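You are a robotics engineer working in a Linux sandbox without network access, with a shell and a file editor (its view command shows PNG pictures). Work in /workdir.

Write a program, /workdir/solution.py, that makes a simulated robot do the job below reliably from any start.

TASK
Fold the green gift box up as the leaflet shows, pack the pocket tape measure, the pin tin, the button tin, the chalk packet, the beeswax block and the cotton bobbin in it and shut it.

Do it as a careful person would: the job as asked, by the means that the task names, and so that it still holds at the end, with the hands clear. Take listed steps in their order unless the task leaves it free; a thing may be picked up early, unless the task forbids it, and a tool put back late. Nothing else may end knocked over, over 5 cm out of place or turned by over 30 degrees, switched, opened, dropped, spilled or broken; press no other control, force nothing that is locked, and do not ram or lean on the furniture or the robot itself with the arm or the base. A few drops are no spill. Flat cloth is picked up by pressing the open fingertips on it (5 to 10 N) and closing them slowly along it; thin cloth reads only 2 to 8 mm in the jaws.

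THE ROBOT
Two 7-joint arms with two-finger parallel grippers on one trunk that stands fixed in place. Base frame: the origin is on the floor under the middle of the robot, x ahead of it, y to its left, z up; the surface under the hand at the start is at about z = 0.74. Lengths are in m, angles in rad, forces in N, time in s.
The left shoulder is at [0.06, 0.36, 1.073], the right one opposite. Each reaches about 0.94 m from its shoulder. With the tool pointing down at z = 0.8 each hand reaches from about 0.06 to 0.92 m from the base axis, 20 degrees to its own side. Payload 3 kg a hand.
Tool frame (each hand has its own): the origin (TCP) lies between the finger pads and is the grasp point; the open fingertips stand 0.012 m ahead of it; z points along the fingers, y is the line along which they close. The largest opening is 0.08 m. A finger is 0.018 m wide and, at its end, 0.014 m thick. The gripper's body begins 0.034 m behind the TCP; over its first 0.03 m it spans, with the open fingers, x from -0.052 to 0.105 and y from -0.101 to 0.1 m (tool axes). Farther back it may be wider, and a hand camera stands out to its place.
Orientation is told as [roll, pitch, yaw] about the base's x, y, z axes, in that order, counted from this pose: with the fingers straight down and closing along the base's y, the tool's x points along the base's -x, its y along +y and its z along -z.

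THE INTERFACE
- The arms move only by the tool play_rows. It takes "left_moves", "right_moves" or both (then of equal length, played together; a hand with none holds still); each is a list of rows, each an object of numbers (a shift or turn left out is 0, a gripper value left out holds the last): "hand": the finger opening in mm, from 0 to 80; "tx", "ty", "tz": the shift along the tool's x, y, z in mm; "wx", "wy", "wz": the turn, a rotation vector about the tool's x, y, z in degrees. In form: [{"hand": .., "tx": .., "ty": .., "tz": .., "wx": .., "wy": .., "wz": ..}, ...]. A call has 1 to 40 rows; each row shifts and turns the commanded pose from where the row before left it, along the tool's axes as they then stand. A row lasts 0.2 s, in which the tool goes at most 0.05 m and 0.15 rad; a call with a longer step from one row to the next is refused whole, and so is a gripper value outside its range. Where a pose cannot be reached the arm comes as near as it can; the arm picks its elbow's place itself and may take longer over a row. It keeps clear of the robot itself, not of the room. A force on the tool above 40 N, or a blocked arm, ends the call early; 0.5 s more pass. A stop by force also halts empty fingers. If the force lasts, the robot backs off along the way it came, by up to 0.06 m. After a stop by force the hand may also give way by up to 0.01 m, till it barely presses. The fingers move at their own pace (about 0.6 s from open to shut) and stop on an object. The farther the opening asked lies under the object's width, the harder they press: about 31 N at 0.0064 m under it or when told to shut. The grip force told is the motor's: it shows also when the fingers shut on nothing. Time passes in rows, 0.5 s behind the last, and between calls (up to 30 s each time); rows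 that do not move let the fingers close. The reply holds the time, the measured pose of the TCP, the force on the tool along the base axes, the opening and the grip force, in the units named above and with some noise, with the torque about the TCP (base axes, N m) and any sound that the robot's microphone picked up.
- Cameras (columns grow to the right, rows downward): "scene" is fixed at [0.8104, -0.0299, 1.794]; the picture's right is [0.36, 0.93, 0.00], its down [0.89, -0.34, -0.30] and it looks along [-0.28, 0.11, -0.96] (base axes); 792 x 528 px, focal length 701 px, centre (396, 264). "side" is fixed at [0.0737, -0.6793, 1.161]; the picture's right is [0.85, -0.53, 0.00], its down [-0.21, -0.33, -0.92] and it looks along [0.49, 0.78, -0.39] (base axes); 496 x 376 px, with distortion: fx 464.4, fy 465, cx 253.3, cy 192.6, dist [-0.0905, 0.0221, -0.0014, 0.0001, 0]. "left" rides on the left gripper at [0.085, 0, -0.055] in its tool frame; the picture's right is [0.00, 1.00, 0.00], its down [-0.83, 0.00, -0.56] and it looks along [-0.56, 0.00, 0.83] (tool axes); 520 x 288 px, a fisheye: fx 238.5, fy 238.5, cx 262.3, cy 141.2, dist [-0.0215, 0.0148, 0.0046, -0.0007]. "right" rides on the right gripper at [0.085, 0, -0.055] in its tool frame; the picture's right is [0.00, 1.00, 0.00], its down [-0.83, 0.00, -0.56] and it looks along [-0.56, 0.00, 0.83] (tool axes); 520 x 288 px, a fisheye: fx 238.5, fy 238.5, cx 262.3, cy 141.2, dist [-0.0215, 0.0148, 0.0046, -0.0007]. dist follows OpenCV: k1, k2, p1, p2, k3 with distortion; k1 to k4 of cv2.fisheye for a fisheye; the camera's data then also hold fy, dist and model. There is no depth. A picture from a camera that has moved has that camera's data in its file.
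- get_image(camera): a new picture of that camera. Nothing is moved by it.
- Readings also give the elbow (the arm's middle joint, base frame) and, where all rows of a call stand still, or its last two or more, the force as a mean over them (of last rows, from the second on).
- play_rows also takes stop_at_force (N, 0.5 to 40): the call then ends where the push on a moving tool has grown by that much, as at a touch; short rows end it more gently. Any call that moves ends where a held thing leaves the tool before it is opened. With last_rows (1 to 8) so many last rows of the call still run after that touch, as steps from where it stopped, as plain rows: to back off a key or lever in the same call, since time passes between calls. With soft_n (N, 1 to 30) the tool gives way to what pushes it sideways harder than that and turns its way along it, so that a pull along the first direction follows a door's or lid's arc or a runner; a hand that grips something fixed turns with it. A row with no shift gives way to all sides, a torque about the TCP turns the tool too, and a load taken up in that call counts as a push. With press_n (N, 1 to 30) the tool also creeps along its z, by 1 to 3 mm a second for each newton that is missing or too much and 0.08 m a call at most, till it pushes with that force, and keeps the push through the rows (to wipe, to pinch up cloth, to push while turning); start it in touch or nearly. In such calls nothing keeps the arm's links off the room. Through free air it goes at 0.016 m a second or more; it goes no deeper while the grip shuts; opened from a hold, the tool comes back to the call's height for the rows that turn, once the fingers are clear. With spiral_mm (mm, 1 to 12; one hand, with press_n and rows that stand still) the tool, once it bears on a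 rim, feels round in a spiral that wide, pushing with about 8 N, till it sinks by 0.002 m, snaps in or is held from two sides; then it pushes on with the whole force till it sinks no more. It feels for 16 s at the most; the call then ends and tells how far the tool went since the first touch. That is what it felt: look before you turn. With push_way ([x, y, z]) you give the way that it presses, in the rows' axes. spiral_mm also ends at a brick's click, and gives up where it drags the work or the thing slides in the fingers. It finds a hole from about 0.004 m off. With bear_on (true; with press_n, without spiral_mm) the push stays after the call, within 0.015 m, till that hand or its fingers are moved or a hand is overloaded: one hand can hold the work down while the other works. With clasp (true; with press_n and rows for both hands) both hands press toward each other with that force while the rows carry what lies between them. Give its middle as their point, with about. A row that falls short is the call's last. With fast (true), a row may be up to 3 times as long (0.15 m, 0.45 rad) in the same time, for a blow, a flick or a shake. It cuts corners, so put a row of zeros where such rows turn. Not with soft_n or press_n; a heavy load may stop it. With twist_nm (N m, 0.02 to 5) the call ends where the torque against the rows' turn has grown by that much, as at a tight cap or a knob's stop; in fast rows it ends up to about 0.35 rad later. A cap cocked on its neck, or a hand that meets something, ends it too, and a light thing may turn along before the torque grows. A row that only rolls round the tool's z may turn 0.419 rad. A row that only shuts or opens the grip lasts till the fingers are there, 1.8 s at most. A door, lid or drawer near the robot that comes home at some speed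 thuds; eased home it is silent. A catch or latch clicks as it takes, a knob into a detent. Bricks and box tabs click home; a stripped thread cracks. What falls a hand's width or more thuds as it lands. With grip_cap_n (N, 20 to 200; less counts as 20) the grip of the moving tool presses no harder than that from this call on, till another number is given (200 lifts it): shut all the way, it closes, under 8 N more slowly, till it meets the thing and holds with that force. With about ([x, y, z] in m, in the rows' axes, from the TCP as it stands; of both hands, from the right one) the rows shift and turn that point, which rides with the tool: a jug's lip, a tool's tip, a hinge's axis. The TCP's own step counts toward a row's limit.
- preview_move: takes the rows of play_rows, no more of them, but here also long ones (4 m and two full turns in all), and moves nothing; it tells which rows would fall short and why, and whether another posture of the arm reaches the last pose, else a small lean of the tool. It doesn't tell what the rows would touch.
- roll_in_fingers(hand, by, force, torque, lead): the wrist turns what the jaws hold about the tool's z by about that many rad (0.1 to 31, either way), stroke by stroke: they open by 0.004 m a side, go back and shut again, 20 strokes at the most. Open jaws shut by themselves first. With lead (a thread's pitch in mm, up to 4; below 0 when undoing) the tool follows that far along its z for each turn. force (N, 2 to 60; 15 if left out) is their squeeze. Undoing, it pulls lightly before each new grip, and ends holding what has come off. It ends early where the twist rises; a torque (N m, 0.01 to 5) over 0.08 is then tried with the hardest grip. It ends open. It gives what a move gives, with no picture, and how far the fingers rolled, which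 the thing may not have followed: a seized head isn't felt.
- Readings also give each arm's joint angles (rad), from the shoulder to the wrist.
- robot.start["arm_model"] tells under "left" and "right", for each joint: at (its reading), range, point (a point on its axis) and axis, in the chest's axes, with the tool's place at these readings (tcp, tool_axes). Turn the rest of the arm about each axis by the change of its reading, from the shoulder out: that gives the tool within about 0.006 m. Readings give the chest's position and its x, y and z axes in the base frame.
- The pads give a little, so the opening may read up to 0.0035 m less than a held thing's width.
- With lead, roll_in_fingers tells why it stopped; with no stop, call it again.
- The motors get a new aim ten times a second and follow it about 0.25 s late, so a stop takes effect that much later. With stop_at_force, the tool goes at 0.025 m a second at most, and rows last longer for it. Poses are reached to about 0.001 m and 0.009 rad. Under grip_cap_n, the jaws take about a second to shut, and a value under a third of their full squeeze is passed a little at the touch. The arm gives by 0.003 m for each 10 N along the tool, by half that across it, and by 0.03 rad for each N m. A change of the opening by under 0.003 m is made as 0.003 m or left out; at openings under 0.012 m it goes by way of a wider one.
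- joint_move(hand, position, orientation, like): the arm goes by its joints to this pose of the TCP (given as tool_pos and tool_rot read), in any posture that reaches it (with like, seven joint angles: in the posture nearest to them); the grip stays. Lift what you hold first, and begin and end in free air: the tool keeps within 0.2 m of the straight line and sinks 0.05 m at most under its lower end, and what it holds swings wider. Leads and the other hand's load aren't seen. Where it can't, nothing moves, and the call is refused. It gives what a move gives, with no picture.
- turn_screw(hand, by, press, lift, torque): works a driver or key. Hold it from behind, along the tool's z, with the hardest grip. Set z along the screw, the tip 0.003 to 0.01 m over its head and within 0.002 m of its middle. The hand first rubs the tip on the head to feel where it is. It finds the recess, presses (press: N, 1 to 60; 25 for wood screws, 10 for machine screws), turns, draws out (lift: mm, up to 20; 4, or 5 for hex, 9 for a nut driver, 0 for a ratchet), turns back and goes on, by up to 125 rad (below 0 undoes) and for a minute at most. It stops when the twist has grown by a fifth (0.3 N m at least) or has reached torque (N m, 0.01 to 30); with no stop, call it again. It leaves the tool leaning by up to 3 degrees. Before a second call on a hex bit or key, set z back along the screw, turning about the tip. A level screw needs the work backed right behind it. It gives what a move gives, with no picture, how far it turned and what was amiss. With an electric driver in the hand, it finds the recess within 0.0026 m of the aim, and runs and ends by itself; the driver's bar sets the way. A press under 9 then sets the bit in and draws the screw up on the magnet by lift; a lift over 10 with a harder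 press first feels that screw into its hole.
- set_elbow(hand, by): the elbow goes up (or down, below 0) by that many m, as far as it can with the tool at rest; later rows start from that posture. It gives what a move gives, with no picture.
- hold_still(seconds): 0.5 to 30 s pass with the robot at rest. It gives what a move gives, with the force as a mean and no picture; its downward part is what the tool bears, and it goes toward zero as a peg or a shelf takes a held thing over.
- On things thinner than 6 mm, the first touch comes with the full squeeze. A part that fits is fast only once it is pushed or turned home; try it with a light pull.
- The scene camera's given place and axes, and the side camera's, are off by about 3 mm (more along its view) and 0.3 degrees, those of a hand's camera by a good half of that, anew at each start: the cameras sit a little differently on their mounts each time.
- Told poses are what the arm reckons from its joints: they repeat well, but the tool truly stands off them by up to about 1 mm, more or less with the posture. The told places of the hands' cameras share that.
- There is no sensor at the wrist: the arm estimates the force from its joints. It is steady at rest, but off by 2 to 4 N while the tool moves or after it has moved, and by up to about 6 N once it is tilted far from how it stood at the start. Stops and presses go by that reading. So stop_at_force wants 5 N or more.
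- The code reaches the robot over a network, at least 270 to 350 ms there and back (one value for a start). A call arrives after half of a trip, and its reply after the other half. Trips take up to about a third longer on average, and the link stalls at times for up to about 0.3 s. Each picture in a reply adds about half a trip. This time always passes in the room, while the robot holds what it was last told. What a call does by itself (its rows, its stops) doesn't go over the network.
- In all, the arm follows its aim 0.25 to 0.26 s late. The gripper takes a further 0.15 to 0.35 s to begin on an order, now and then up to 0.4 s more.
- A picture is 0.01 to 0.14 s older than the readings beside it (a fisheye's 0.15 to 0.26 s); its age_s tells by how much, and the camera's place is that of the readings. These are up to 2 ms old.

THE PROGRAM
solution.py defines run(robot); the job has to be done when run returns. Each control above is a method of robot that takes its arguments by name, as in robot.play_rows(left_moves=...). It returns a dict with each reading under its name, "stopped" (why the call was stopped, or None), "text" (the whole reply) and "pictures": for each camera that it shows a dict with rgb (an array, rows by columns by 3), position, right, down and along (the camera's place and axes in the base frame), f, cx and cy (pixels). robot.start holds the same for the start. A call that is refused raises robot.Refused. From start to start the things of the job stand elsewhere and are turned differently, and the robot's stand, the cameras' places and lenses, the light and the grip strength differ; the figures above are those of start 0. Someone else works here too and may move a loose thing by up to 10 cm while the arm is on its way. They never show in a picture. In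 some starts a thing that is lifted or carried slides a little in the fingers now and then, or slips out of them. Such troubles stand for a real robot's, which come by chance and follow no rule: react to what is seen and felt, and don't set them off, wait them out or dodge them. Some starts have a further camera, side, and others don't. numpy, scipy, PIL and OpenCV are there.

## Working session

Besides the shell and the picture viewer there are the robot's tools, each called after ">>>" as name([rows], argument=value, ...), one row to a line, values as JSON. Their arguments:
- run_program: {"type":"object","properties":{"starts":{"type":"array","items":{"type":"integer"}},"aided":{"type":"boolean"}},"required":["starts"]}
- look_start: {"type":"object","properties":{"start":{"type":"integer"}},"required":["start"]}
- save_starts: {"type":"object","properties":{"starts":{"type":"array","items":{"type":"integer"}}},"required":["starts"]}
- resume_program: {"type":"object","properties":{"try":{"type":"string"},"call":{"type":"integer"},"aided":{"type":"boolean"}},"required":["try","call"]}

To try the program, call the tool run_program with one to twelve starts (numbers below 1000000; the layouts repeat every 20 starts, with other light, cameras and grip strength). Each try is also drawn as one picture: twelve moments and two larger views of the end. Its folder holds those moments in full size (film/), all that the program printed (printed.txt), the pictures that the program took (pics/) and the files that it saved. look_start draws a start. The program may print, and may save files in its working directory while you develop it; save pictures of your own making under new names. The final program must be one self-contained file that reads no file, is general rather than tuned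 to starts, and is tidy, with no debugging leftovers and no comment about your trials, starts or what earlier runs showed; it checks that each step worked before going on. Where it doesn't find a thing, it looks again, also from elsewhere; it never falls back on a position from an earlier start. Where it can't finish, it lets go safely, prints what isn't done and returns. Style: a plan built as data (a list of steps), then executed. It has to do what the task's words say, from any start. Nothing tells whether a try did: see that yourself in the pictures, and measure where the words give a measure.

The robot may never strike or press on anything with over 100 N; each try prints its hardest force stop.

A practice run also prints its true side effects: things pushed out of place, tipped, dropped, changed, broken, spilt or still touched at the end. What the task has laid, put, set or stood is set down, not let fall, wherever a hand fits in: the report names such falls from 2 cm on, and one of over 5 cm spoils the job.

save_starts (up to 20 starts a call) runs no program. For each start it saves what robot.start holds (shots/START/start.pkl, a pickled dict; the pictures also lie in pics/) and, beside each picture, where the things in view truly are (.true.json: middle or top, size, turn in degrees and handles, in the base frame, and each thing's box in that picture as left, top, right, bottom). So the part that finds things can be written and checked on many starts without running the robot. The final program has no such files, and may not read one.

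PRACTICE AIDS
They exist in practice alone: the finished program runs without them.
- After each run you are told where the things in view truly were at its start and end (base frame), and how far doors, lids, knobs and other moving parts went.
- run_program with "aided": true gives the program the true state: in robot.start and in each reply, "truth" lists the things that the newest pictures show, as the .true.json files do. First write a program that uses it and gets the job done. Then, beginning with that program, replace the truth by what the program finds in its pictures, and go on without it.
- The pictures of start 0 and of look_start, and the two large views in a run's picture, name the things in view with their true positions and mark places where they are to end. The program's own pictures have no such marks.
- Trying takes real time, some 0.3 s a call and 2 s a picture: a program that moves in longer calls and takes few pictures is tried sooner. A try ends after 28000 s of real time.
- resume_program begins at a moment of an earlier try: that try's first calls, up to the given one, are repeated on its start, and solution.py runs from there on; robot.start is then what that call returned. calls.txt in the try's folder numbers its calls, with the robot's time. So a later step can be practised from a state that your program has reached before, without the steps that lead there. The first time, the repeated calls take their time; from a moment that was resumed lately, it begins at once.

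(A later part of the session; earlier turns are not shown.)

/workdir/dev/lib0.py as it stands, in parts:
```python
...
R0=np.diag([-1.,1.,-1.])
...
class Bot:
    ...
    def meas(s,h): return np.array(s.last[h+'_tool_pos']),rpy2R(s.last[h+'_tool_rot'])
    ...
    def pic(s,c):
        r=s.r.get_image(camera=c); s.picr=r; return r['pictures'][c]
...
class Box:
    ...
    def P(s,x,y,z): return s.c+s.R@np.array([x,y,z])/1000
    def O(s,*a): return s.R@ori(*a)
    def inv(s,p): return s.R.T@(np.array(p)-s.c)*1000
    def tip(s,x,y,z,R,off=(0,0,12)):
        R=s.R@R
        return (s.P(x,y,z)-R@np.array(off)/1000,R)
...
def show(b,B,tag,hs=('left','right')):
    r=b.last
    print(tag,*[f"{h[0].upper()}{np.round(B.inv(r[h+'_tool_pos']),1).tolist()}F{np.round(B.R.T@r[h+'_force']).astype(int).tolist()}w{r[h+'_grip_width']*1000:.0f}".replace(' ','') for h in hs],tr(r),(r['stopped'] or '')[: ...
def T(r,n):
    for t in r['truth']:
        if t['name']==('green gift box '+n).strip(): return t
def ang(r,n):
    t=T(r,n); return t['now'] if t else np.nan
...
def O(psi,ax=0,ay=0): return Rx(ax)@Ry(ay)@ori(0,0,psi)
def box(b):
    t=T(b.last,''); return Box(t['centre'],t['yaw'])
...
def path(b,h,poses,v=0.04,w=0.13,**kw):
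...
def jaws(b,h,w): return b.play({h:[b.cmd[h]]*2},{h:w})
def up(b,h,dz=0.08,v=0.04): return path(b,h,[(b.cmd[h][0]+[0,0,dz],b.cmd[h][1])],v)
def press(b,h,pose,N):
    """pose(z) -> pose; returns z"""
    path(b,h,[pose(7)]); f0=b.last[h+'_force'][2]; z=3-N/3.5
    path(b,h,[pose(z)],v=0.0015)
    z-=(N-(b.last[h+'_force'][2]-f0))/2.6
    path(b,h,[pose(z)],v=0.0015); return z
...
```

>>> run_program(starts=[2], aided=true)

```text
start 2: the program ran to its end; ended at 134 s after 74 calls; force stops 1, the hardest at 40 N; side effects: none; picture: runs/019_start2/film.png
truly, at the start (base frame, m): green gift box middle [0.576, 0.108, 0.741], turned 1.0 degrees; pocket tape measure middle [0.693, -0.276, 0.749], turned 45.0 degrees; green gift box inside top [0.576, 0.11, 0.743], turned 1.0 degrees; pin tin middle [0.445, -0.156, 0.748], turned 139.0 degrees; button tin middle [0.591, -0.237, 0.749], turned -126.0 degrees; chalk packet middle [0.522, -0.208, 0.748], turned -87.0 degrees; beeswax block middle [0.703, -0.094, 0.749], turned -169.0 degrees; cotton bobbin middle [0.497, -0.316, 0.749], turned -149.0 degrees; green gift box back wall middle [0.575, 0.215, 0.741], turned to -0.0 degrees (shut 90.0, open 0.0); green gift box right side middle [0.693, 0.109, 0.741], turned to 0.0 degrees (shut 90.0, open 0.0); green gift box right back ear middle [0.692, 0.216, 0.741], turned to 0.0 degrees (shut 90.0, open 0.0); green gift box left side middle [0.46, 0.107, 0.741], turned to 0.0 degrees (shut 90.0, open 0.0); green gift box left back ear middle [0.459, 0.213, 0.741], turned to 0.0 degrees (shut 90.0, open 0.0); leaflet middle [0.844, 0.187, 0.873], turned -79.0 degrees; green gift box front wall middle [0.578, 0.001, 0.741], turned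 to -0.0 degrees (shut 90.0, open 0.0); green gift box lid middle [0.574, 0.316, 0.741], turned to 0.0 degrees (shut 90.0, open 0.0)
truly, at the end (base frame, m): green gift box middle [0.534, 0.146, 0.742], turned 0.0 degrees; pocket tape measure middle [0.693, -0.276, 0.749], turned 45.0 degrees; green gift box inside top [0.534, 0.148, 0.743], turned 0.0 degrees; pin tin middle [0.445, -0.156, 0.748], turned 139.0 degrees; button tin middle [0.591, -0.237, 0.749], turned -126.0 degrees; chalk packet middle [0.522, -0.208, 0.748], turned -87.0 degrees; beeswax block middle [0.703, -0.094, 0.749], turned -169.0 degrees; cotton bobbin middle [0.497, -0.316, 0.749], turned -149.0 degrees; green gift box back wall middle [0.534, 0.253, 0.742], turned to -0.0 degrees (shut 90.0, open 0.0); green gift box lid middle [0.533, 0.354, 0.741], turned to 0.0 degrees (shut 90.0, open 0.0); green gift box left side middle [0.417, 0.146, 0.742], turned to 0.0 degrees (shut 90.0, open 0.0); green gift box left back ear middle [0.417, 0.252, 0.742], turned to 0.0 degrees (shut 90.0, open 0.0); green gift box left lid wing middle [0.427, 0.357, 0.742], turned to 0.1 degrees (shut 90.0, open 0.0); green gift box right lid wing middle [0.639, 0.358, 0.742], turned to 0.1 degrees (shut 90.0, open 0.0); green gift box right back ear middle [0.65, 0.253, 0.742], turned to 0.0 degrees (shut 90.0, open 0.0); green gift box lid flap middle [0.533, 0.451, 0.742], turned to 0.0 degrees (shut 90.0, open 0.0)
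truly, parts that move: green gift box back wall turns from 90 (shut) to 0 (open) degrees: -0 at the start, -0 to -0 on the way, -0 at the end; green gift box right side turns from 90 (shut) to 0 (open) degrees: 0 at the start, 0 to 0 on the way, 0 at the end; green gift box right back ear turns from 90 (shut) to 0 (open) degrees: 0 at the start, 0 to 0 on the way, 0 at the end; green gift box left side turns from 90 (shut) to 0 (open) degrees: 0 at the start, 0 to 0 on the way, 0 at the end; green gift box left back ear turns from 90 (shut) to 0 (open) degrees: 0 at the start, 0 to 0 on the way, 0 at the end; green gift box front wall turns from 90 (shut) to 0 (open) degrees: -0 at the start, -0 to -0 on the way, 0 at the end; green gift box lid turns from 90 (shut) to 0 (open) degrees: 0 at the start, 0 to 0 on the way, 0 at the end; green gift box wall top turns from 90 (shut) to 0 (open) degrees: -0 at the start, -0.1 to -0 on the way, -0.1 at the end
dragged box[537, 146, 742]y-1t0 
['', 'sure', 'inside', '', '', '', '', '', 'lid flap', 'lid', 'left lid wing', 'right lid wing', 'back wall', 'left back ear', 'right back ear', 'left side']
clamp R[0.2,-150.3,17.2]F[-7,-3,23]w80 box[537, 146, 742]y-1t0 
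[p a0.0 w53.2 g4 F-8,22 b[0, 0]-1] [ a0.0 w47.5 g4 F-7,22 b[1, 0]-1] [ a0.0 w55.0 g0 F1,2 b[0, 0]-1] [ a-0.0 w39.3 g0 F1,20 b[-2, 0]0] [ a-0.0 w35.8 g0 F2,20 b[-2, 0]0] [ a-0.0 w33.1 g1 F1,22 b[-2, 0]0] [ a-0.0 w30.1 g1 F1,21 b[-2, 0]0] [ a-0.0 w27.8 g2 F1,21 b[-2, 0]0] [17 a0.0 w27.3 g0 F5,16 b[-2, 0]0] [ a0.0 w23.2 g0 F2,17 b[-2, 0]0] [33 a0.0 w22.6 g0 F4,16 b[-2, 0]0] [back a0.0 w23.6 g0 F1,16 b[-2, 0]0] [rel a0.0 w33.8 g0 F0,1 b[-3, 0]0]
[pre a0.0 w59.7 g0 F1,0 b[-3, 0]0] [17 a0.0 w59.7 g0 F-0,0 b[-3, 0]0] [30 a0.0 w59.7 g0 F1,0 b[-3, 0]0] [45 a0.0 w59.7 g0 F1,1 b[-3, 0]0] [65 a0.0 w59.7 g0 F1,1 b[-3, 0]0] [90 a0.0 w59.7 g0 F1,1 b[-3, 0]0] [120 a0.0 w59.7 g0 F1,0 b[-3, 0]0] [135 a0.0 w59.7 g0 F-0,1 b[-3, 0]0] [147 a0.0 w59.7 g0 F1,0 b[-3, 0]0] [back a0.0 w59.7 g0 F0,1 b[-3, 0]0] [-0.1, 0.7, 0.5, 2.1, 0.1, 0.4, -1.4] [0.2, 0.7, 0.4, 2.1, 0.2, 0.2, -1.2]
done box[534, 146, 742]y0t0 
clamp L[-0.6,149.9,17.0]F[-6,-2,24]w80 box[534, 146, 742]y0t0 
[p a0.0 w51.3 g0 F-4,17 b[0, 0]0] [ a0.0 w46.9 g2 F-4,17 b[0, 0]0] [ a0.0 w46.6 g12 F-8,18 b[0, 0]0] [17 a0.0 w41.7 g0 F-2,11 b[0, 0]0] [ a0.0 w41.7 g0 F-2,10 b[0, 0]0] [33 a0.0 w40.0 g0 F-1,11 b[0, 0]0] [back a0.0 w40.5 g0 F-1,10 b[0, 0]0] [rel a0.0 w49.5 g0 F0,-2 b[0, 0]0]
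[pre a0.0 w59.5 g0 F2,-1 b[0, 0]0] [17 a0.0 w59.5 g0 F1,-1 b[0, 0]0] [30 a0.0 w59.5 g0 F1,-1 b[0, 0]0] [45 a0.0 w59.5 g0 F0,-0 b[0, 0]0] [65 a0.0 w59.5 g0 F2,-1 b[0, 0]0] [90 a0.0 w59.5 g0 F1,0 b[0, 0]0] [120 a0.0 w59.5 g0 F1,0 b[0, 0]0] [135 a0.0 w59.5 g0 F0,1 b[0, 0]0] [147 a0.0 w59.5 g0 F0,0 b[0, 0]0] [back a0.0 w59.5 g0 F1,0 b[0, 0]0] [0.5, 0.7, 0.4, 1.9, -0.1, 0.3, -0.7] [-0.4, 0.5, 0.5, 2.4, 0.3, 0.2, -1.9]
!! ['right hand out of reach, approached as far as the arm can: row 3 (row 3: the arm would meet the other arm; short by 0.039 m and 0.0 rad)']
done box[534, 146, 742]y0t0
```

```bash
cd /workdir; cat >> dev/lib0.py <<'E'
def see(b,cam='scene'):
    b.pic(cam); b.last={**b.last,'truth':b.picr['truth']}
def prelift(b,B,h,psi,hinge,out,L,nm,d=15,r0=-1,N=25,top=33):
    """hinge: point (X,Y) on the crease, out: unit vector toward the flap's edge, L flap length"""
    out=np.array(out,float); R0=O(psi); sg=np.sign(R0[:2,1]@out); ax=np.array([out[1],-out[0],0])
    def pose(d,z,w,ro):
        return B.tip(*(np.array(hinge)-out*d),z,Rot.from_rotvec(ax*np.radians(ro)).as_matrix()@R0,(0,-sg*(w/2+14),12))
    def log(t=''):
        r=b.last; f=B.R.T@r[h+'_force']; c=T(r,'')
        return f"[{t} a{ang(r,nm):.1f} w{r[h+'_grip_width']*1000:.1f} g{r[h+'_grasp_force']:.0f} F{f[:2]@out:.0f},{f[2]:.0f} b{B.inv(c['centre'])[:2]@out:.0f}]"
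    c=w=L+d-14+5
    path(b,h,[(*pose(d,90,w,r0),w),pose(d,7,w,r0)]); f0=b.last[h+'_force'][2]
    path(b,h,[pose(d,-0.5,w,r0)],v=0.0015); o=[log('light')]
    c-=7; jaws(b,h,c); o.append(log())
    z=-0.5-(N-(b.last[h+'_force'][2]-f0))/2.4
    path(b,h,[pose(d,z,w,r0)],v=0.002); o.append(log('press'))
    while b.last[h+'_grasp_force']<7 and c>w-20:
        c-=3; jaws(b,h,c); o.append(log())
    w1=b.last[h+'_grip_width']*1000; d-=(w-w1)/2; w=w1; cur=r0
    for ro in (5,17,top):
        path(b,h,[pose(d,z-min(r,12)/8,w,r) for r in np.linspace(cur,ro,9)[1:]]); o.append(log(ro)); cur=ro
    path(b,h,[pose(d,z,w,r) for r in (28,23,18,13)]); o.append(log('back'))
    jaws(b,h,c+8); path(b,h,[pose(d,12,w,13)],v=0.005); o.append(log('rel')); print(nm,*o)
    up(b,h,0.07)
E
cat > dev/e14.py <<'E'
def run(robot):
    b=Bot(robot); see(b); h='left'
    for tgt,N,v in (((0.55,0.14),12,0.003),((0.52,0.17),20,0.006)):
        B=box(b)
        pose=lambda z:B.tip(0,30,z,O(0))
        path(b,h,[(*pose(40),80)]); z=press(b,h,pose,N); show(b,B,'pressed',[h])
        B=Box(tgt,0); path(b,h,[pose(z)],v=v,w=0.02); show(b,B,'dragged',[h]); up(b,h,0.012,0.003); up(b,h,0.03); show(b,B,'up',[])
    path(b,h,[(B.P(0,350,200),O(-90))]); see(b)
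    prelift(b,box(b),h,-90,(91.5,0),(1,0),50,'right side')
    prelift(b,box(b),h,-90,(-91.5,0),(-1,0),50,'left side')
    path(b,h,[(B.P(0,150,150),O(0))])
    prelift(b,box(b),h,0,(0,-138.2),(0,-1),49,'inner wall',d=8)
    prelift(b,box(b),h,0,(0,284.5),(0,1),41.5,'lid flap')
    path(b,h,[(B.P(0,350,200),O(-90))]); see(b); show(b,B,'end',[])
E
cat dev/lib0.py dev/e14.py > solution.py
```

```text
(no output)
```

>>> run_program(starts=[2], aided=true)

```text
start 2: the program ran to its end; ended at 147 s after 71 calls; force stops 0; side effects: none; picture: runs/020_start2/film.png
truly, at the start (base frame, m): green gift box middle [0.576, 0.108, 0.741], turned 1.0 degrees; pocket tape measure middle [0.693, -0.276, 0.749], turned 45.0 degrees; green gift box inside top [0.576, 0.11, 0.743], turned 1.0 degrees; pin tin middle [0.445, -0.156, 0.748], turned 139.0 degrees; button tin middle [0.591, -0.237, 0.749], turned -126.0 degrees; chalk packet middle [0.522, -0.208, 0.748], turned -87.0 degrees; beeswax block middle [0.703, -0.094, 0.749], turned -169.0 degrees; cotton bobbin middle [0.497, -0.316, 0.749], turned -149.0 degrees; green gift box back wall middle [0.575, 0.215, 0.741], turned to -0.0 degrees (shut 90.0, open 0.0); green gift box right side middle [0.693, 0.109, 0.741], turned to 0.0 degrees (shut 90.0, open 0.0); green gift box right back ear middle [0.692, 0.216, 0.741], turned to 0.0 degrees (shut 90.0, open 0.0); green gift box left side middle [0.46, 0.107, 0.741], turned to 0.0 degrees (shut 90.0, open 0.0); green gift box left back ear middle [0.459, 0.213, 0.741], turned to 0.0 degrees (shut 90.0, open 0.0); leaflet middle [0.844, 0.187, 0.873], turned -79.0 degrees; green gift box front wall middle [0.578, 0.001, 0.741],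 turned to -0.0 degrees (shut 90.0, open 0.0); green gift box lid middle [0.574, 0.316, 0.741], turned to 0.0 degrees (shut 90.0, open 0.0)
truly, at the end (base frame, m): green gift box middle [0.53, 0.153, 0.742], turned -1.0 degrees; pocket tape measure middle [0.693, -0.276, 0.749], turned 45.0 degrees; green gift box inside top [0.53, 0.154, 0.743], turned -1.0 degrees; pin tin middle [0.445, -0.156, 0.748], turned 139.0 degrees; button tin middle [0.591, -0.237, 0.749], turned -126.0 degrees; chalk packet middle [0.522, -0.208, 0.748], turned -87.0 degrees; beeswax block middle [0.703, -0.094, 0.749], turned -169.0 degrees; cotton bobbin middle [0.497, -0.316, 0.749], turned -149.0 degrees; green gift box lid flap middle [0.534, 0.458, 0.742], turned to 0.1 degrees (shut 90.0, open 0.0); green gift box lid middle [0.533, 0.361, 0.741], turned to 0.0 degrees (shut 90.0, open 0.0); green gift box left lid wing middle [0.427, 0.366, 0.742], turned to 0.1 degrees (shut 90.0, open 0.0); green gift box right lid wing middle [0.639, 0.363, 0.742], turned to 0.1 degrees (shut 90.0, open 0.0); green gift box back wall middle [0.532, 0.259, 0.742], turned to -0.0 degrees (shut 90.0, open 0.0); green gift box left back ear middle [0.415, 0.26, 0.746], turned to 0.0 degrees (shut 90.0, open 0.0); green gift box right back ear middle [0.648, 0.258, 0.743], turned to 0.0 degrees (shut 90.0, open 0.0); green gift box left side middle [0.414, 0.154, 0.746], turned to 10.8 degrees (shut 90.0, open 0.0)
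truly, parts that move: green gift box back wall turns from 90 (shut) to 0 (open) degrees: -0 at the start, -0 to -0 on the way, -0 at the end; green gift box right side turns from 90 (shut) to 0 (open) degrees: 0 at the start, 0 to 19.8 on the way, 3.8 at the end; green gift box right back ear turns from 90 (shut) to 0 (open) degrees: 0 at the start, 0 to 0 on the way, 0 at the end; green gift box left side turns from 90 (shut) to 0 (open) degrees: 0 at the start, 0 to 18.7 on the way, 10.8 at the end; green gift box left back ear turns from 90 (shut) to 0 (open) degrees: 0 at the start, 0 to 0 on the way, 0 at the end; green gift box front wall turns from 90 (shut) to 0 (open) degrees: -0 at the start, -0 to -0 on the way, -0 at the end; green gift box lid turns from 90 (shut) to 0 (open) degrees: 0 at the start, 0 to 0 on the way, 0 at the end; green gift box wall top turns from 90 (shut) to 0 (open) degrees: -0 at the start, -0.2 to 0.2 on the way, 0.1 at the end
pressed L[0.1,30.3,15.3]F[-3,2,11]w80 box[577, 108, 741]y1t0 
dragged L[1.8,28.3,15.2]F[2,-3,9]w80 box[558, 125, 741]y0t0 
up box[556, 125, 742]y0t0 
pressed L[-0.1,30.4,15.2]F[-8,3,20]w80 box[557, 125, 741]y0t0 
dragged L[3.5,27.0,15.0]F[5,-5,15]w80 box[529, 149, 741]y0t0 
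up box[528, 151, 742]y0t0 
right side [light a0.0 w56.5 g2 F-3,10 b0] [ a0.0 w49.6 g1 F-2,9 b2] [press a0.0 w50.3 g3 F-5,21 b2] [ a0.0 w48.3 g6 F-5,21 b2] [ a0.0 w48.0 g14 F-6,21 b2] [5 a6.3 w47.5 g14 F-1,19 b2] [17 a19.8 w46.8 g12 F2,18 b2] [33 a3.7 w41.5 g0 F-1,18 b4] [back a3.7 w42.8 g0 F-1,17 b4] [rel a3.7 w51.2 g0 F-0,1 b1]
left side [light a0.0 w55.5 g0 F3,10 b0] [ a0.0 w49.6 g0 F1,10 b0] [press a0.0 w49.6 g0 F5,27 b0] [ a0.0 w49.3 g9 F5,27 b0] [5 a5.8 w49.0 g8 F7,24 b0] [17 a18.7 w48.6 g7 F9,26 b0] [33 a10.8 w43.7 g0 F3,27 b0] [back a10.8 w45.4 g0 F1,21 b0] [rel a10.8 w54.1 g0 F-1,1 b-1]
inner wall [light a0.0 w48.4 g0 F-1,11 b0] [ a0.1 w40.9 g1 F-2,12 b1] [press a0.1 w41.3 g2 F-4,22 b1] [ a0.2 w40.4 g6 F-4,22 b1] [ a0.3 w39.4 g16 F-5,22 b1] [5 a0.2 w34.7 g2 F-4,22 b2] [17 a0.2 w33.8 g0 F-2,18 b2] [33 a0.2 w32.7 g0 F-2,19 b2] [back a0.1 w34.0 g0 F-2,15 b2] [rel a0.1 w43.0 g0 F-1,0 b-1]
lid flap [light a0.0 w47.3 g0 F-1,10 b0] [ a0.0 w40.6 g1 F-2,10 b1] [press a0.1 w40.8 g2 F-3,28 b1] [ a0.1 w39.8 g6 F-3,26 b1] [ a0.4 w39.6 g15 F-2,28 b1] [5 a6.1 w39.4 g14 F-2,27 b1] [17 a0.1 w33.9 g0 F-1,24 b3] [33 a0.1 w32.5 g0 F-0,22 b3] [back a0.1 w34.0 g0 F-1,21 b3] [rel a0.1 w42.4 g0 F-2,-1 b1]
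end box[530, 153, 742]y-1t0 LS=11
```

```bash
cd /workdir; cat > dev/e15.py <<'E'
def trial(b,h,psi,hinge,out,L,nm,d,r0,N,g,tops,step=1.5):
    B=box(b)
    out=np.array(out,float); R0=O(psi); sg=np.sign(R0[:2,1]@out); ax=np.array([out[1],-out[0],0])
    def pose(d,z,w,ro):
        return B.tip(*(np.array(hinge)-out*d),z,Rot.from_rotvec(ax*np.radians(ro)).as_matrix()@R0,(0,-sg*(w/2+14),12))
    def log(t=''):
        r=b.last; f=B.R.T@r[h+'_force']
        return f"[{t} a{ang(r,nm):.1f} w{r[h+'_grip_width']*1000:.1f} g{r[h+'_grasp_force']:.0f} N{f[2]:.0f}]"
    c=w=L+d-14+5; o=[]; d0=d
    path(b,h,[(*pose(d,14,w,r0),w),pose(d,6,w,r0)])
    path(b,h,[pose(d,-1.5,w,r0)],v=0.002); c-=3
    while b.last[h+'_grasp_force']<3 and c>w-20:
        c-=3; jaws(b,h,c)
    o.append(log()); wc=b.last[h+'_grip_width']*1000
    jaws(b,h,wc+2)
    z=-1.5-(N-b.last[h+'_force'][2])/2.4
    path(b,h,[pose(d,z,w,r0)],v=0.002); c=wc-g/2.9; jaws(b,h,c); o.append(log('set'))
    w1=b.last[h+'_grip_width']*1000; d-=(w-w1)/2; w=w1; cur=r0
    for ro in tops:
        path(b,h,[pose(d,z-np.clip(r,0,12)/8,w,r) for r in np.linspace(cur,ro,int(abs(ro-cur)/step)+2)[1:]]); cur=ro
        if ro>5: o.append(log())
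        if b.last[h+'_grasp_force']<1: break
    path(b,h,[pose(d,z,w,3)]); jaws(b,h,w+4); path(b,h,[pose(d,12,w,3)],v=0.005); print(nm[:6],(d0,r0,N,g,step),*o)
def run(robot):
    b=Bot(robot); see(b); h='left'; B=box(b)
    path(b,h,[(B.P(100,0,100),B.O(0,0,-90))])
    for d,r0,N,g,st in((10,-1,26,5,1.5),(10,-1,26,8,1.5),(10,-1,26,12,1.5),(10,-1,18,7,1.5),(10,0,26,7,1.5),(10,-2,26,7,1.5),(5,-1,26,7,1.5),(15,-1,26,7,1.5),(10,-1,26,7,4),(10,-1,26,7,0.6)):
        trial(b,h,-90,(91.5,0),(1,0),50,'right side',d,r0,N,g,(12,2,12,2,12),st)
E
cat dev/lib0.py dev/e15.py > solution.py
```

```text
(no output)
```

>>> run_program(starts=[11], aided=true)

```text
start 11: the program ran to its end; ended at 235 s after 125 calls; force stops 0; side effects: none; picture: runs/021_start11/film.png
truly, at the start (base frame, m): green gift box middle [0.501, 0.095, 0.741], turned 2.0 degrees; pocket tape measure middle [0.587, -0.342, 0.749], turned -22.0 degrees; green gift box inside top [0.501, 0.097, 0.743], turned 2.0 degrees; pin tin middle [0.53, -0.19, 0.748], turned 149.0 degrees; button tin middle [0.464, -0.265, 0.749], turned -102.0 degrees; chalk packet middle [0.452, -0.161, 0.748], turned 87.0 degrees; beeswax block middle [0.666, -0.098, 0.749], turned 93.0 degrees; cotton bobbin middle [0.708, -0.276, 0.749], turned 39.0 degrees; green gift box right back ear middle [0.614, 0.205, 0.741], turned to 0.0 degrees (shut 90.0, open 0.0); green gift box right side middle [0.618, 0.099, 0.741], turned to 0.0 degrees (shut 90.0, open 0.0); green gift box back wall middle [0.497, 0.202, 0.741], turned to -0.0 degrees (shut 90.0, open 0.0); green gift box right lid wing middle [0.6, 0.31, 0.741], turned to 0.0 degrees (shut 90.0, open 0.0); green gift box right front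 ear middle [0.621, -0.008, 0.741], turned to -0.0 degrees (shut 90.0, open 0.0); green gift box lid middle [0.494, 0.304, 0.741], turned to 0.0 degrees (shut 90.0, open 0.0); green gift box front wall middle [0.504, -0.011, 0.741], turned to -0.0 degrees (shut 90.0, open 0.0); green gift box wall top middle [0.505, -0.04, 0.741], turned to -0.0 degrees (shut 90.0, open 0.0)
truly, at the end (base frame, m): green gift box middle [0.512, 0.093, 0.742], turned -3.0 degrees; pocket tape measure middle [0.587, -0.342, 0.749], turned -22.0 degrees; green gift box inside top [0.512, 0.095, 0.743], turned -3.0 degrees; pin tin middle [0.53, -0.19, 0.748], turned 149.0 degrees; button tin middle [0.464, -0.265, 0.749], turned -102.0 degrees; chalk packet middle [0.452, -0.161, 0.748], turned 87.0 degrees; beeswax block middle [0.666, -0.098, 0.749], turned 93.0 degrees; cotton bobbin middle [0.708, -0.276, 0.749], turned 39.0 degrees; green gift box right side middle [0.629, 0.087, 0.742], turned to 0.0 degrees (shut 90.0, open 0.0); green gift box right back ear middle [0.634, 0.193, 0.742], turned to 0.1 degrees (shut 90.0, open 0.0); green gift box right front ear middle [0.623, -0.02, 0.742], turned to 0.0 degrees (shut 90.0, open 0.0); green gift box back wall middle [0.518, 0.2, 0.741], turned to -0.0 degrees (shut 90.0, open 0.0); green gift box front wall middle [0.506, -0.013, 0.742], turned to 0.0 degrees (shut 90.0, open 0.0); green gift box wall top middle [0.505, -0.042, 0.742], turned to 0.0 degrees (shut 90.0, open 0.0); green gift box inner wall middle [0.503, -0.07, 0.742], turned to 0.0 degrees (shut 90.0, open 0.0); green gift box right lid wing middle [0.63, 0.299, 0.742], turned to 0.0 degrees (shut 90.0, open 0.0)
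truly, parts that move: green gift box right back ear turns from 90 (shut) to 0 (open) degrees: 0 at the start, 0 to 0.1 on the way, 0.1 at the end; green gift box right side turns from 90 (shut) to 0 (open) degrees: 0 at the start, 0 to 0.1 on the way, 0 at the end; green gift box back wall turns from 90 (shut) to 0 (open) degrees: -0 at the start, -0 to -0 on the way, -0 at the end; green gift box right lid wing turns from 90 (shut) to 0 (open) degrees: 0 at the start, 0 to 0 on the way, 0 at the end; green gift box right front ear turns from 90 (shut) to 0 (open) degrees: -0 at the start, -0 to -0 on the way, 0 at the end; green gift box lid turns from 90 (shut) to 0 (open) degrees: 0 at the start, 0 to 0 on the way, 0 at the end; green gift box front wall turns from 90 (shut) to 0 (open) degrees: -0 at the start, -0 to -0 on the way, 0 at the end; green gift box wall top turns from 90 (shut) to 0 (open) degrees: -0 at the start, -0 to -0 on the way, 0 at the end
right  (10, -1, 26, 5, 1.5) [ a-0.0 w41.0 g5 N9] [set a-0.0 w41.8 g5 N32] [ a0.0 w39.6 g0 N29]
right  (10, -1, 26, 8, 1.5) [ a0.0 w44.3 g6 N12] [set a0.0 w43.9 g5 N31] [ a0.0 w42.5 g1 N28] [ a0.0 w41.8 g0 N27]
right  (10, -1, 26, 12, 1.5) [ a0.0 w44.6 g6 N10] [set a0.0 w43.9 g6 N33] [ a0.0 w41.4 g1 N31] [ a0.0 w41.0 g0 N30]
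right  (10, -1, 18, 7, 1.5) [ a-0.0 w44.3 g6 N10] [set a0.0 w44.3 g5 N27] [ a0.0 w42.5 g0 N24]
right  (10, 0, 26, 7, 1.5) [ a0.0 w44.6 g6 N10] [set a0.0 w45.0 g5 N32] [ a0.0 w42.8 g1 N30]
right  (10, -2, 26, 7, 1.5) [ a-0.0 w44.6 g6 N12] [set a0.0 w44.3 g4 N34] [ a0.0 w42.1 g0 N26]
right  (5, -1, 26, 7, 1.5) [ a-0.0 w39.6 g5 N12] [set a-0.0 w39.2 g5 N33] [ a0.0 w37.4 g1 N29] [ a0.0 w37.1 g1 N31]
right  (15, -1, 26, 7, 1.5) [ a0.0 w49.0 g4 N10] [set a0.0 w49.0 g5 N32] [ a0.1 w46.8 g0 N28]
right  (10, -1, 26, 7, 4) [ a0.0 w44.6 g6 N10] [set a0.0 w44.3 g5 N31] [ a0.0 w42.1 g1 N29] [ a0.0 w42.1 g2 N28] [ a0.0 w42.1 g0 N29]
right  (10, -1, 26, 7, 0.6) [ a0.0 w45.0 g6 N11] [set a0.0 w45.0 g6 N30] [ a0.0 w42.8 g1 N27] [ a0.0 w42.8 g1 N28]
```

```bash
cd /workdir; cat > dev/e16.py <<'E'
def trial(b,h,psi,hinge,out,L,nm,d,r0,N,under,rolls):
    B=box(b)
    out=np.array(out,float); R0=O(psi); sg=np.sign(R0[:2,1]@out); ax=np.array([out[1],-out[0],0])
    def pose(d,z,w,ro):
        return B.tip(*(np.array(hinge)-out*d),z,Rot.from_rotvec(ax*np.radians(ro)).as_matrix()@R0,(0,-sg*(w/2+14),12))
    def log(t=''):
        r=b.last; f=B.R.T@r[h+'_force']; p,R=b.meas(h); w=r[h+'_grip_width']*1000
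        zi=B.inv(p+R@np.array([0,-sg*(w/2+14),12])/1000)[2]; zo=B.inv(p+R@np.array([0,sg*w/2,12])/1000)[2]
        return f"[{t}e{ang(r,nm)*L/57.3:.1f} o{zo:.1f} i{zi:.1f} w{w:.1f} g{r[h+'_grasp_force']:.0f} N{f[2]:.0f}]"
    c=w=L+d-14+5; o=[]; d0=d
    path(b,h,[(*pose(d,14,w,r0),w),pose(d,6,w,r0)])
    path(b,h,[pose(d,-1.5,w,r0)],v=0.002); c-=3
    while b.last[h+'_grasp_force']<3 and c>w-20:
        c-=3; jaws(b,h,c)
    o.append(log()); wc=b.last[h+'_grip_width']*1000
    jaws(b,h,wc+2)
    z=-1.5-(N-b.last[h+'_force'][2])/3
    path(b,h,[pose(d,z,w,r0)],v=0.002); c=wc-under; jaws(b,h,c); o.append(log('set '))
    w1=b.last[h+'_grip_width']*1000; d-=(w-w1)/2; w=w1
    for ro in rolls:
        path(b,h,[pose(d,z,w,ro)],w=0.02); o.append(log())
        if b.last[h+'_grasp_force']<1: break
    path(b,h,[pose(d,z,w,3)]); jaws(b,h,w+4); path(b,h,[pose(d,12,w,3)],v=0.005); print((d0,r0,N,under),*o)
def run(robot):
    b=Bot(robot); h='left'
    for d,r0,N,u in((15,-1,24,2.5),(15,-1,24,4.5),(15,-1,24,6.5),(15,-1,14,3.5)):
        trial(b,h,-90,(91.5,0),(1,0),50,'right side',d,r0,N,u,(0,1,2,3,4,5,7,9,12))
E
cat dev/lib0.py dev/e16.py > solution.py; tail -1 runs/021_start11/calls.txt
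```

```text
125 234.5 s play_rows
```

>>> resume_program(try="021_start11", call=14, aided=true)

```text
start 11: the program ran to its end; ended at 115 s after 64 calls; force stops 2, the hardest at 40 N; side effects: none; picture: runs/022_start11/film.png
truly, at the start (base frame, m): green gift box middle [0.501, 0.095, 0.741], turned 2.0 degrees; pocket tape measure middle [0.587, -0.342, 0.749], turned -22.0 degrees; green gift box inside top [0.501, 0.097, 0.743], turned 2.0 degrees; pin tin middle [0.53, -0.19, 0.748], turned 149.0 degrees; button tin middle [0.464, -0.265, 0.749], turned -102.0 degrees; chalk packet middle [0.452, -0.161, 0.748], turned 87.0 degrees; beeswax block middle [0.666, -0.098, 0.749], turned 93.0 degrees; cotton bobbin middle [0.708, -0.276, 0.749], turned 39.0 degrees; green gift box right back ear middle [0.614, 0.205, 0.741], turned to 0.0 degrees (shut 90.0, open 0.0); green gift box right side middle [0.618, 0.099, 0.741], turned to 0.0 degrees (shut 90.0, open 0.0); green gift box back wall middle [0.497, 0.202, 0.741], turned to -0.0 degrees (shut 90.0, open 0.0); green gift box right lid wing middle [0.6, 0.31, 0.741], turned to 0.0 degrees (shut 90.0, open 0.0); green gift box right front ear middle [0.621, -0.008, 0.741], turned to -0.0 degrees (shut 90.0, open 0.0); green gift box lid middle [0.494, 0.304, 0.741], turned to 0.0 degrees (shut 90.0, open 0.0); green gift box front wall middle [0.504, -0.011, 0.741], turned to -0.0 degrees (shut 90.0, open 0.0); green gift box wall top middle [0.505, -0.04, 0.741], turned to -0.0 degrees (shut 90.0, open 0.0)
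truly, at the end (base frame, m): green gift box middle [0.5, 0.095, 0.742], turned -1.0 degrees; pocket tape measure middle [0.587, -0.342, 0.749], turned -22.0 degrees; green gift box inside top [0.5, 0.097, 0.743], turned -1.0 degrees; pin tin middle [0.53, -0.19, 0.748], turned 149.0 degrees; button tin middle [0.464, -0.265, 0.749], turned -102.0 degrees; chalk packet middle [0.452, -0.161, 0.748], turned 87.0 degrees; beeswax block middle [0.666, -0.098, 0.749], turned 93.0 degrees; cotton bobbin middle [0.708, -0.276, 0.749], turned 39.0 degrees; green gift box right side middle [0.616, 0.093, 0.742], turned to 0.5 degrees (shut 90.0, open 0.0); green gift box right back ear middle [0.618, 0.199, 0.742], turned to 0.1 degrees (shut 90.0, open 0.0); green gift box right front ear middle [0.614, -0.014, 0.742], turned to 0.1 degrees (shut 90.0, open 0.0); green gift box back wall middle [0.502, 0.202, 0.742], turned to -0.0 degrees (shut 90.0, open 0.0); green gift box front wall middle [0.498, -0.012, 0.742], turned to 0.0 degrees (shut 90.0, open 0.0); green gift box wall top middle [0.497, -0.04, 0.742], turned to -0.0 degrees (shut 90.0, open 0.0); green gift box inner wall middle [0.497, -0.068, 0.742], turned to -0.0 degrees (shut 90.0, open 0.0); green gift box right lid wing middle [0.61, 0.305, 0.742], turned to 0.0 degrees (shut 90.0, open 0.0)
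truly, parts that move: green gift box right back ear turns from 90 (shut) to 0 (open) degrees: 0 at the start, 0 to 0.1 on the way, 0.1 at the end; green gift box right side turns from 90 (shut) to 0 (open) degrees: 0 at the start, 0 to 0.6 on the way, 0.5 at the end; green gift box back wall turns from 90 (shut) to 0 (open) degrees: -0 at the start, -0 to -0 on the way, -0 at the end; green gift box right lid wing turns from 90 (shut) to 0 (open) degrees: 0 at the start, 0 to 0 on the way, 0 at the end; green gift box right front ear turns from 90 (shut) to 0 (open) degrees: -0 at the start, -0 to 0.1 on the way, 0.1 at the end; green gift box lid turns from 90 (shut) to 0 (open) degrees: 0 at the start, 0 to 0 on the way, 0 at the end; green gift box front wall turns from 90 (shut) to 0 (open) degrees: -0 at the start, -0 to -0 on the way, 0 at the end; green gift box wall top turns from 90 (shut) to 0 (open) degrees: -0 at the start, -0 to -0 on the way, -0 at the end
(15, -1, 24, 2.5) [e0.0 o1.5 i3.1 w49.0 g4 N10] [set e0.2 o0.9 i3.0 w48.6 g4 N25] [e0.2 o1.7 i2.8 w48.6 g4 N24] [e0.2 o3.0 i2.7 w48.6 g4 N23] [e0.2 o3.4 i2.6 w47.9 g4 N23] [e0.2 o4.7 i2.4 w47.9 g3 N22] [e0.2 o5.5 i2.2 w47.5 g3 N22] [e0.2 o6.6 i2.0 w47.5 g2 N21] [e0.2 o8.0 i1.7 w47.2 g1 N20]
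(15, -1, 24, 4.5) [e0.2 o2.0 i3.3 w48.2 g3 N9] [set e-0.0 o1.6 i3.8 w43.6 g0 N2] [e-0.0 o2.0 i2.8 w49.0 g3 N28] [e-0.0 o2.7 i2.8 w49.0 g2 N27] [e0.0 o3.5 i2.4 w48.6 g2 N27] [e0.0 o4.8 i2.6 w48.2 g2 N28] [e0.0 o5.4 i2.3 w48.2 g1 N26] [e0.0 o6.4 i2.1 w47.9 g2 N27] [e0.0 o7.8 i1.5 w47.9 g1 N26] [e0.0 o9.8 i1.2 w47.5 g0 N24]
(15, -1, 24, 6.5) [e0.0 o1.8 i3.3 w50.0 g5 N12] [set e-0.0 o1.4 i3.9 w43.2 g0 N5] [e-0.0 o2.2 i2.8 w50.8 g1 N28] [e-0.0 o3.1 i2.6 w50.8 g1 N26]
(15, -1, 14, 3.5) [e0.3 o2.2 i3.0 w50.0 g6 N11] [set e0.3 o1.4 i3.2 w49.0 g4 N22] [e0.5 o2.4 i3.0 w49.0 g5 N21] [e0.5 o3.3 i2.8 w49.0 g5 N20] [e0.4 o4.2 i2.7 w48.2 g3 N20] [e0.4 o5.0 i2.4 w47.9 g2 N20] [e0.4 o5.9 i2.3 w47.5 g2 N20] [e0.4 o6.8 i2.0 w47.9 g2 N19] [e0.4 o8.8 i1.7 w47.5 g1 N18]
```

```bash
cd /workdir; cat > dev/pre.py <<'E'
def prelift(b,h,psi,hinge,out,L,nm,d=12,N=24,under=4,rolls=(0,4,12,25),back=8,diff=2.7):
    B=box(b)
    out=np.array(out,float); R0=O(psi); sg=np.sign(R0[:2,1]@out); ax=np.array([out[1],-out[0],0]); w=L+d-14
    def pose(d,z,ro):
        return B.tip(*(np.array(hinge)-out*d),z,Rot.from_rotvec(ax*np.radians(ro)).as_matrix()@R0,(0,-sg*(w/2+14),12))
    def zz():
        p,R=b.meas(h)
        return B.inv(p+R@np.array([0,-sg*(w/2+14),12])/1000)[2],B.inv(p+R@np.array([0,sg*w/2,12])/1000)[2]
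    def log(t=''):
        r=b.last; f=B.R.T@r[h+'_force']; zi,zo=zz()
        return f"[{t}e{ang(r,nm)*L/57.3:.1f} o{zo:.1f} i{zi:.1f} w{r[h+'_grip_width']*1000:.1f} g{r[h+'_grasp_force']:.0f} N{f[2]:.0f}]"
    D=w+14; deg=lambda x:-np.degrees(x/D); o=[]
    path(b,h,[(*pose(d-5,20,deg(5)),w),pose(d-5,9,deg(5))]); f0=b.last[h+'_force'][2]
    path(b,h,[pose(d-5,5.7,deg(5)),pose(d+2,5.7,deg(5))],v=0.003); d+=2
    ro=deg(diff); z=-1
    path(b,h,[pose(d,3.5,ro),pose(d,z,ro)],v=0.0015); o.append(log())
    for k in range(2):
        zi,zo=zz(); z-=(N-(b.last[h+'_force'][2]-f0))/3; ro+=deg(diff-(zi-zo))
        path(b,h,[pose(d,z,ro)],v=0.002); o.append(log())
    c=b.last[h+'_grip_width']*1000-under; jaws(b,h,c); o.append(log('set ')); cur=ro
    for r in rolls:
        path(b,h,[pose(d,z-np.clip(x,0,12)/8,x) for x in np.linspace(cur,r,int(abs(r-cur)/1.5)+2)[1:]]); cur=r; o.append(log())
        if b.last[h+'_grasp_force']<1: break
    path(b,h,[pose(d,z,back)],w=0.06); path(b,h,[pose(d,0,back)],v=0.003); jaws(b,h,w+4); path(b,h,[pose(d,12,back)],v=0.005); print(nm[:7],(N,under,round(ro,1)),*o,'rest',ang(b.last,nm))
E
cat > dev/e17.py <<'E'
def run(robot):
    b=Bot(robot); h='left'; B=box(b)
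    for u in (3,4.5,6):
        prelift(b,h,-90,(91.5,0),(1,0),50,'right side',under=u,rolls=(0,4,11),back=2)
    prelift(b,h,-90,(91.5,0),(1,0),50,'right side')
    up(b,h); prelift(b,h,-90,(-91.5,0),(-1,0),50,'left side')
    up(b,h); path(b,h,[(B.P(0,0,100),O(0))]); prelift(b,h,0,(0,-138.2),(0,-1),49,'wall top',d=6)
    up(b,h); prelift(b,h,0,(0,284.5),(0,1),41.5,'lid flap')
    path(b,h,[(B.P(0,350,200),O(-90))]); see(b); show(b,B,'end',[])
E
cat dev/lib0.py dev/pre.py dev/e17.py > solution.py
```

```text
(no output)
```

>>> resume_program(try="021_start11", call=14, aided=true)

```text
start 11: the program ran to its end; ended at 177 s after 96 calls; force stops 0; side effects: none; picture: runs/023_start11/film.png
truly, at the start (base frame, m): green gift box middle [0.501, 0.095, 0.741], turned 2.0 degrees; pocket tape measure middle [0.587, -0.342, 0.749], turned -22.0 degrees; green gift box inside top [0.501, 0.097, 0.743], turned 2.0 degrees; pin tin middle [0.53, -0.19, 0.748], turned 149.0 degrees; button tin middle [0.464, -0.265, 0.749], turned -102.0 degrees; chalk packet middle [0.452, -0.161, 0.748], turned 87.0 degrees; beeswax block middle [0.666, -0.098, 0.749], turned 93.0 degrees; cotton bobbin middle [0.708, -0.276, 0.749], turned 39.0 degrees; green gift box right back ear middle [0.614, 0.205, 0.741], turned to 0.0 degrees (shut 90.0, open 0.0); green gift box right side middle [0.618, 0.099, 0.741], turned to 0.0 degrees (shut 90.0, open 0.0); green gift box back wall middle [0.497, 0.202, 0.741], turned to -0.0 degrees (shut 90.0, open 0.0); green gift box right lid wing middle [0.6, 0.31, 0.741], turned to 0.0 degrees (shut 90.0, open 0.0); green gift box right front ear middle [0.621, -0.008, 0.741], turned to -0.0 degrees (shut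 90.0, open 0.0); green gift box lid middle [0.494, 0.304, 0.741], turned to 0.0 degrees (shut 90.0, open 0.0); green gift box front wall middle [0.504, -0.011, 0.741], turned to -0.0 degrees (shut 90.0, open 0.0); green gift box wall top middle [0.505, -0.04, 0.741], turned to -0.0 degrees (shut 90.0, open 0.0)
truly, at the end (base frame, m): green gift box middle [0.496, 0.095, 0.742], turned 0.0 degrees; pocket tape measure middle [0.587, -0.342, 0.749], turned -22.0 degrees; green gift box inside top [0.496, 0.097, 0.743], turned 0.0 degrees; pin tin middle [0.53, -0.19, 0.748], turned 149.0 degrees; button tin middle [0.464, -0.265, 0.749], turned -102.0 degrees; chalk packet middle [0.452, -0.161, 0.748], turned 87.0 degrees; beeswax block middle [0.666, -0.098, 0.749], turned 93.0 degrees; cotton bobbin middle [0.708, -0.276, 0.749], turned 39.0 degrees; green gift box lid flap middle [0.494, 0.4, 0.742], turned to 0.0 degrees (shut 90.0, open 0.0); green gift box lid middle [0.495, 0.303, 0.741], turned to 0.0 degrees (shut 90.0, open 0.0); green gift box right lid wing middle [0.601, 0.307, 0.742], turned to 0.0 degrees (shut 90.0, open 0.0); green gift box left lid wing middle [0.389, 0.306, 0.742], turned to 0.0 degrees (shut 90.0, open 0.0); green gift box back wall middle [0.496, 0.202, 0.742], turned to -0.0 degrees (shut 90.0, open 0.0); green gift box right back ear middle [0.612, 0.202, 0.742], turned to 0.0 degrees (shut 90.0, open 0.0); green gift box left back ear middle [0.379, 0.2, 0.742], turned to 0.0 degrees (shut 90.0, open 0.0); green gift box inner wall middle [0.498, -0.068, 0.742], turned to 0.1 degrees (shut 90.0, open 0.0)
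truly, parts that move: green gift box right back ear turns from 90 (shut) to 0 (open) degrees: 0 at the start, 0 to 0 on the way, 0 at the end; green gift box right side turns from 90 (shut) to 0 (open) degrees: 0 at the start, 0 to 0.8 on the way, 0 at the end; green gift box back wall turns from 90 (shut) to 0 (open) degrees: -0 at the start, -0 to -0 on the way, -0 at the end; green gift box right lid wing turns from 90 (shut) to 0 (open) degrees: 0 at the start, 0 to 0 on the way, 0 at the end; green gift box right front ear turns from 90 (shut) to 0 (open) degrees: -0 at the start, -0 to -0 on the way, 0 at the end; green gift box lid turns from 90 (shut) to 0 (open) degrees: 0 at the start, 0 to 0 on the way, 0 at the end; green gift box front wall turns from 90 (shut) to 0 (open) degrees: -0 at the start, -0 to -0 on the way, -0 at the end; green gift box wall top turns from 90 (shut) to 0 (open) degrees: -0 at the start, -0.1 to 0.1 on the way, 0.1 at the end
right s (24, 3, np.float64(-2.4)) [e0.0 o0.7 i3.5 w48.2 g0 N10] [e0.0 o0.7 i3.4 w49.0 g1 N20] [e0.0 o0.7 i3.4 w48.6 g1 N22] [set e0.0 o0.7 i3.4 w47.5 g4 N22] [e0.0 o2.2 i3.0 w47.5 g4 N20] [e0.0 o5.7 i2.2 w46.4 g1 N19] [e0.0 o11.9 i1.2 w46.1 g1 N19] rest 0.0
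right s (24, 4.5, np.float64(-2.4)) [e0.0 o0.9 i3.7 w47.9 g0 N8] [e0.0 o0.9 i3.5 w47.9 g1 N19] [e0.0 o0.9 i3.5 w47.9 g0 N24] [set e-0.0 o1.0 i3.7 w45.4 g4 N23] [e0.0 o2.1 i2.9 w45.4 g4 N19] [e0.0 o5.5 i2.1 w44.3 g2 N20] [e0.0 o11.3 i0.6 w43.2 g0 N18] rest 0.0
right s (24, 6, np.float64(-2.4)) [e0.0 o0.6 i3.4 w47.9 g0 N5] [e0.0 o0.6 i3.3 w47.9 g0 N21] [e0.0 o0.6 i3.3 w47.9 g0 N23] [set e-0.0 o0.8 i3.5 w44.6 g6 N24] [e0.7 o2.2 i3.0 w44.6 g6 N18] [e0.0 o5.6 i2.1 w42.5 g1 N21] [e0.0 o11.5 i0.6 w41.8 g0 N20] rest 0.0
right s (24, 4, np.float64(-2.4)) [e0.0 o0.7 i3.5 w48.2 g1 N6] [e0.0 o0.7 i3.4 w48.2 g1 N20] [e0.0 o0.7 i3.4 w48.2 g1 N22] [set e-0.0 o1.0 i3.7 w46.1 g5 N22] [e0.0 o2.2 i3.0 w46.1 g4 N19] [e0.0 o5.5 i2.2 w44.6 g1 N19] [e0.0 o13.0 i0.7 w43.6 g0 N19] rest 0.0
left si (24, 4, np.float64(-2.3)) [e0.0 o0.8 i3.7 w47.5 g0 N9] [e0.0 o0.9 i3.6 w47.5 g0 N24] [e0.0 o0.9 i3.6 w47.5 g0 N24] [set e0.0 o0.9 i3.6 w47.2 g7 N24] [e1.2 o1.9 i3.0 w46.8 g6 N21] [e4.5 o5.5 i2.6 w46.8 g6 N18] [e11.3 o12.7 i1.3 w46.4 g6 N17] [e0.0 o25.4 i0.3 w42.5 g0 N15] rest 0.0
wall to (24, 4, np.float64(-2.7)) [e-0.0 o0.9 i3.7 w41.0 g0 N7] [e-0.0 o0.8 i3.5 w40.7 g0 N21] [e-0.0 o0.8 i3.5 w40.7 g0 N23] [set e-0.1 o0.8 i3.5 w39.2 g4 N23] [e-0.1 o2.4 i2.9 w38.9 g4 N20] [e-0.1 o5.2 i2.3 w37.4 g2 N21] [e-0.1 o11.1 i0.4 w36.4 g0 N18] rest 0.1
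lid fla (24, 4, np.float64(-4.0)) [e-0.0 o2.9 i5.3 w39.6 g0 N11] [e-0.1 o2.7 i4.7 w39.2 g0 N24] [e-0.1 o2.7 i5.4 w39.2 g0 N25] [set e-0.1 o2.7 i5.5 w35.3 g0 N26] [e0.0 o3.0 i3.1 w35.3 g0 N14] rest 0.0
end box[496, 95, 742]y0t0
```

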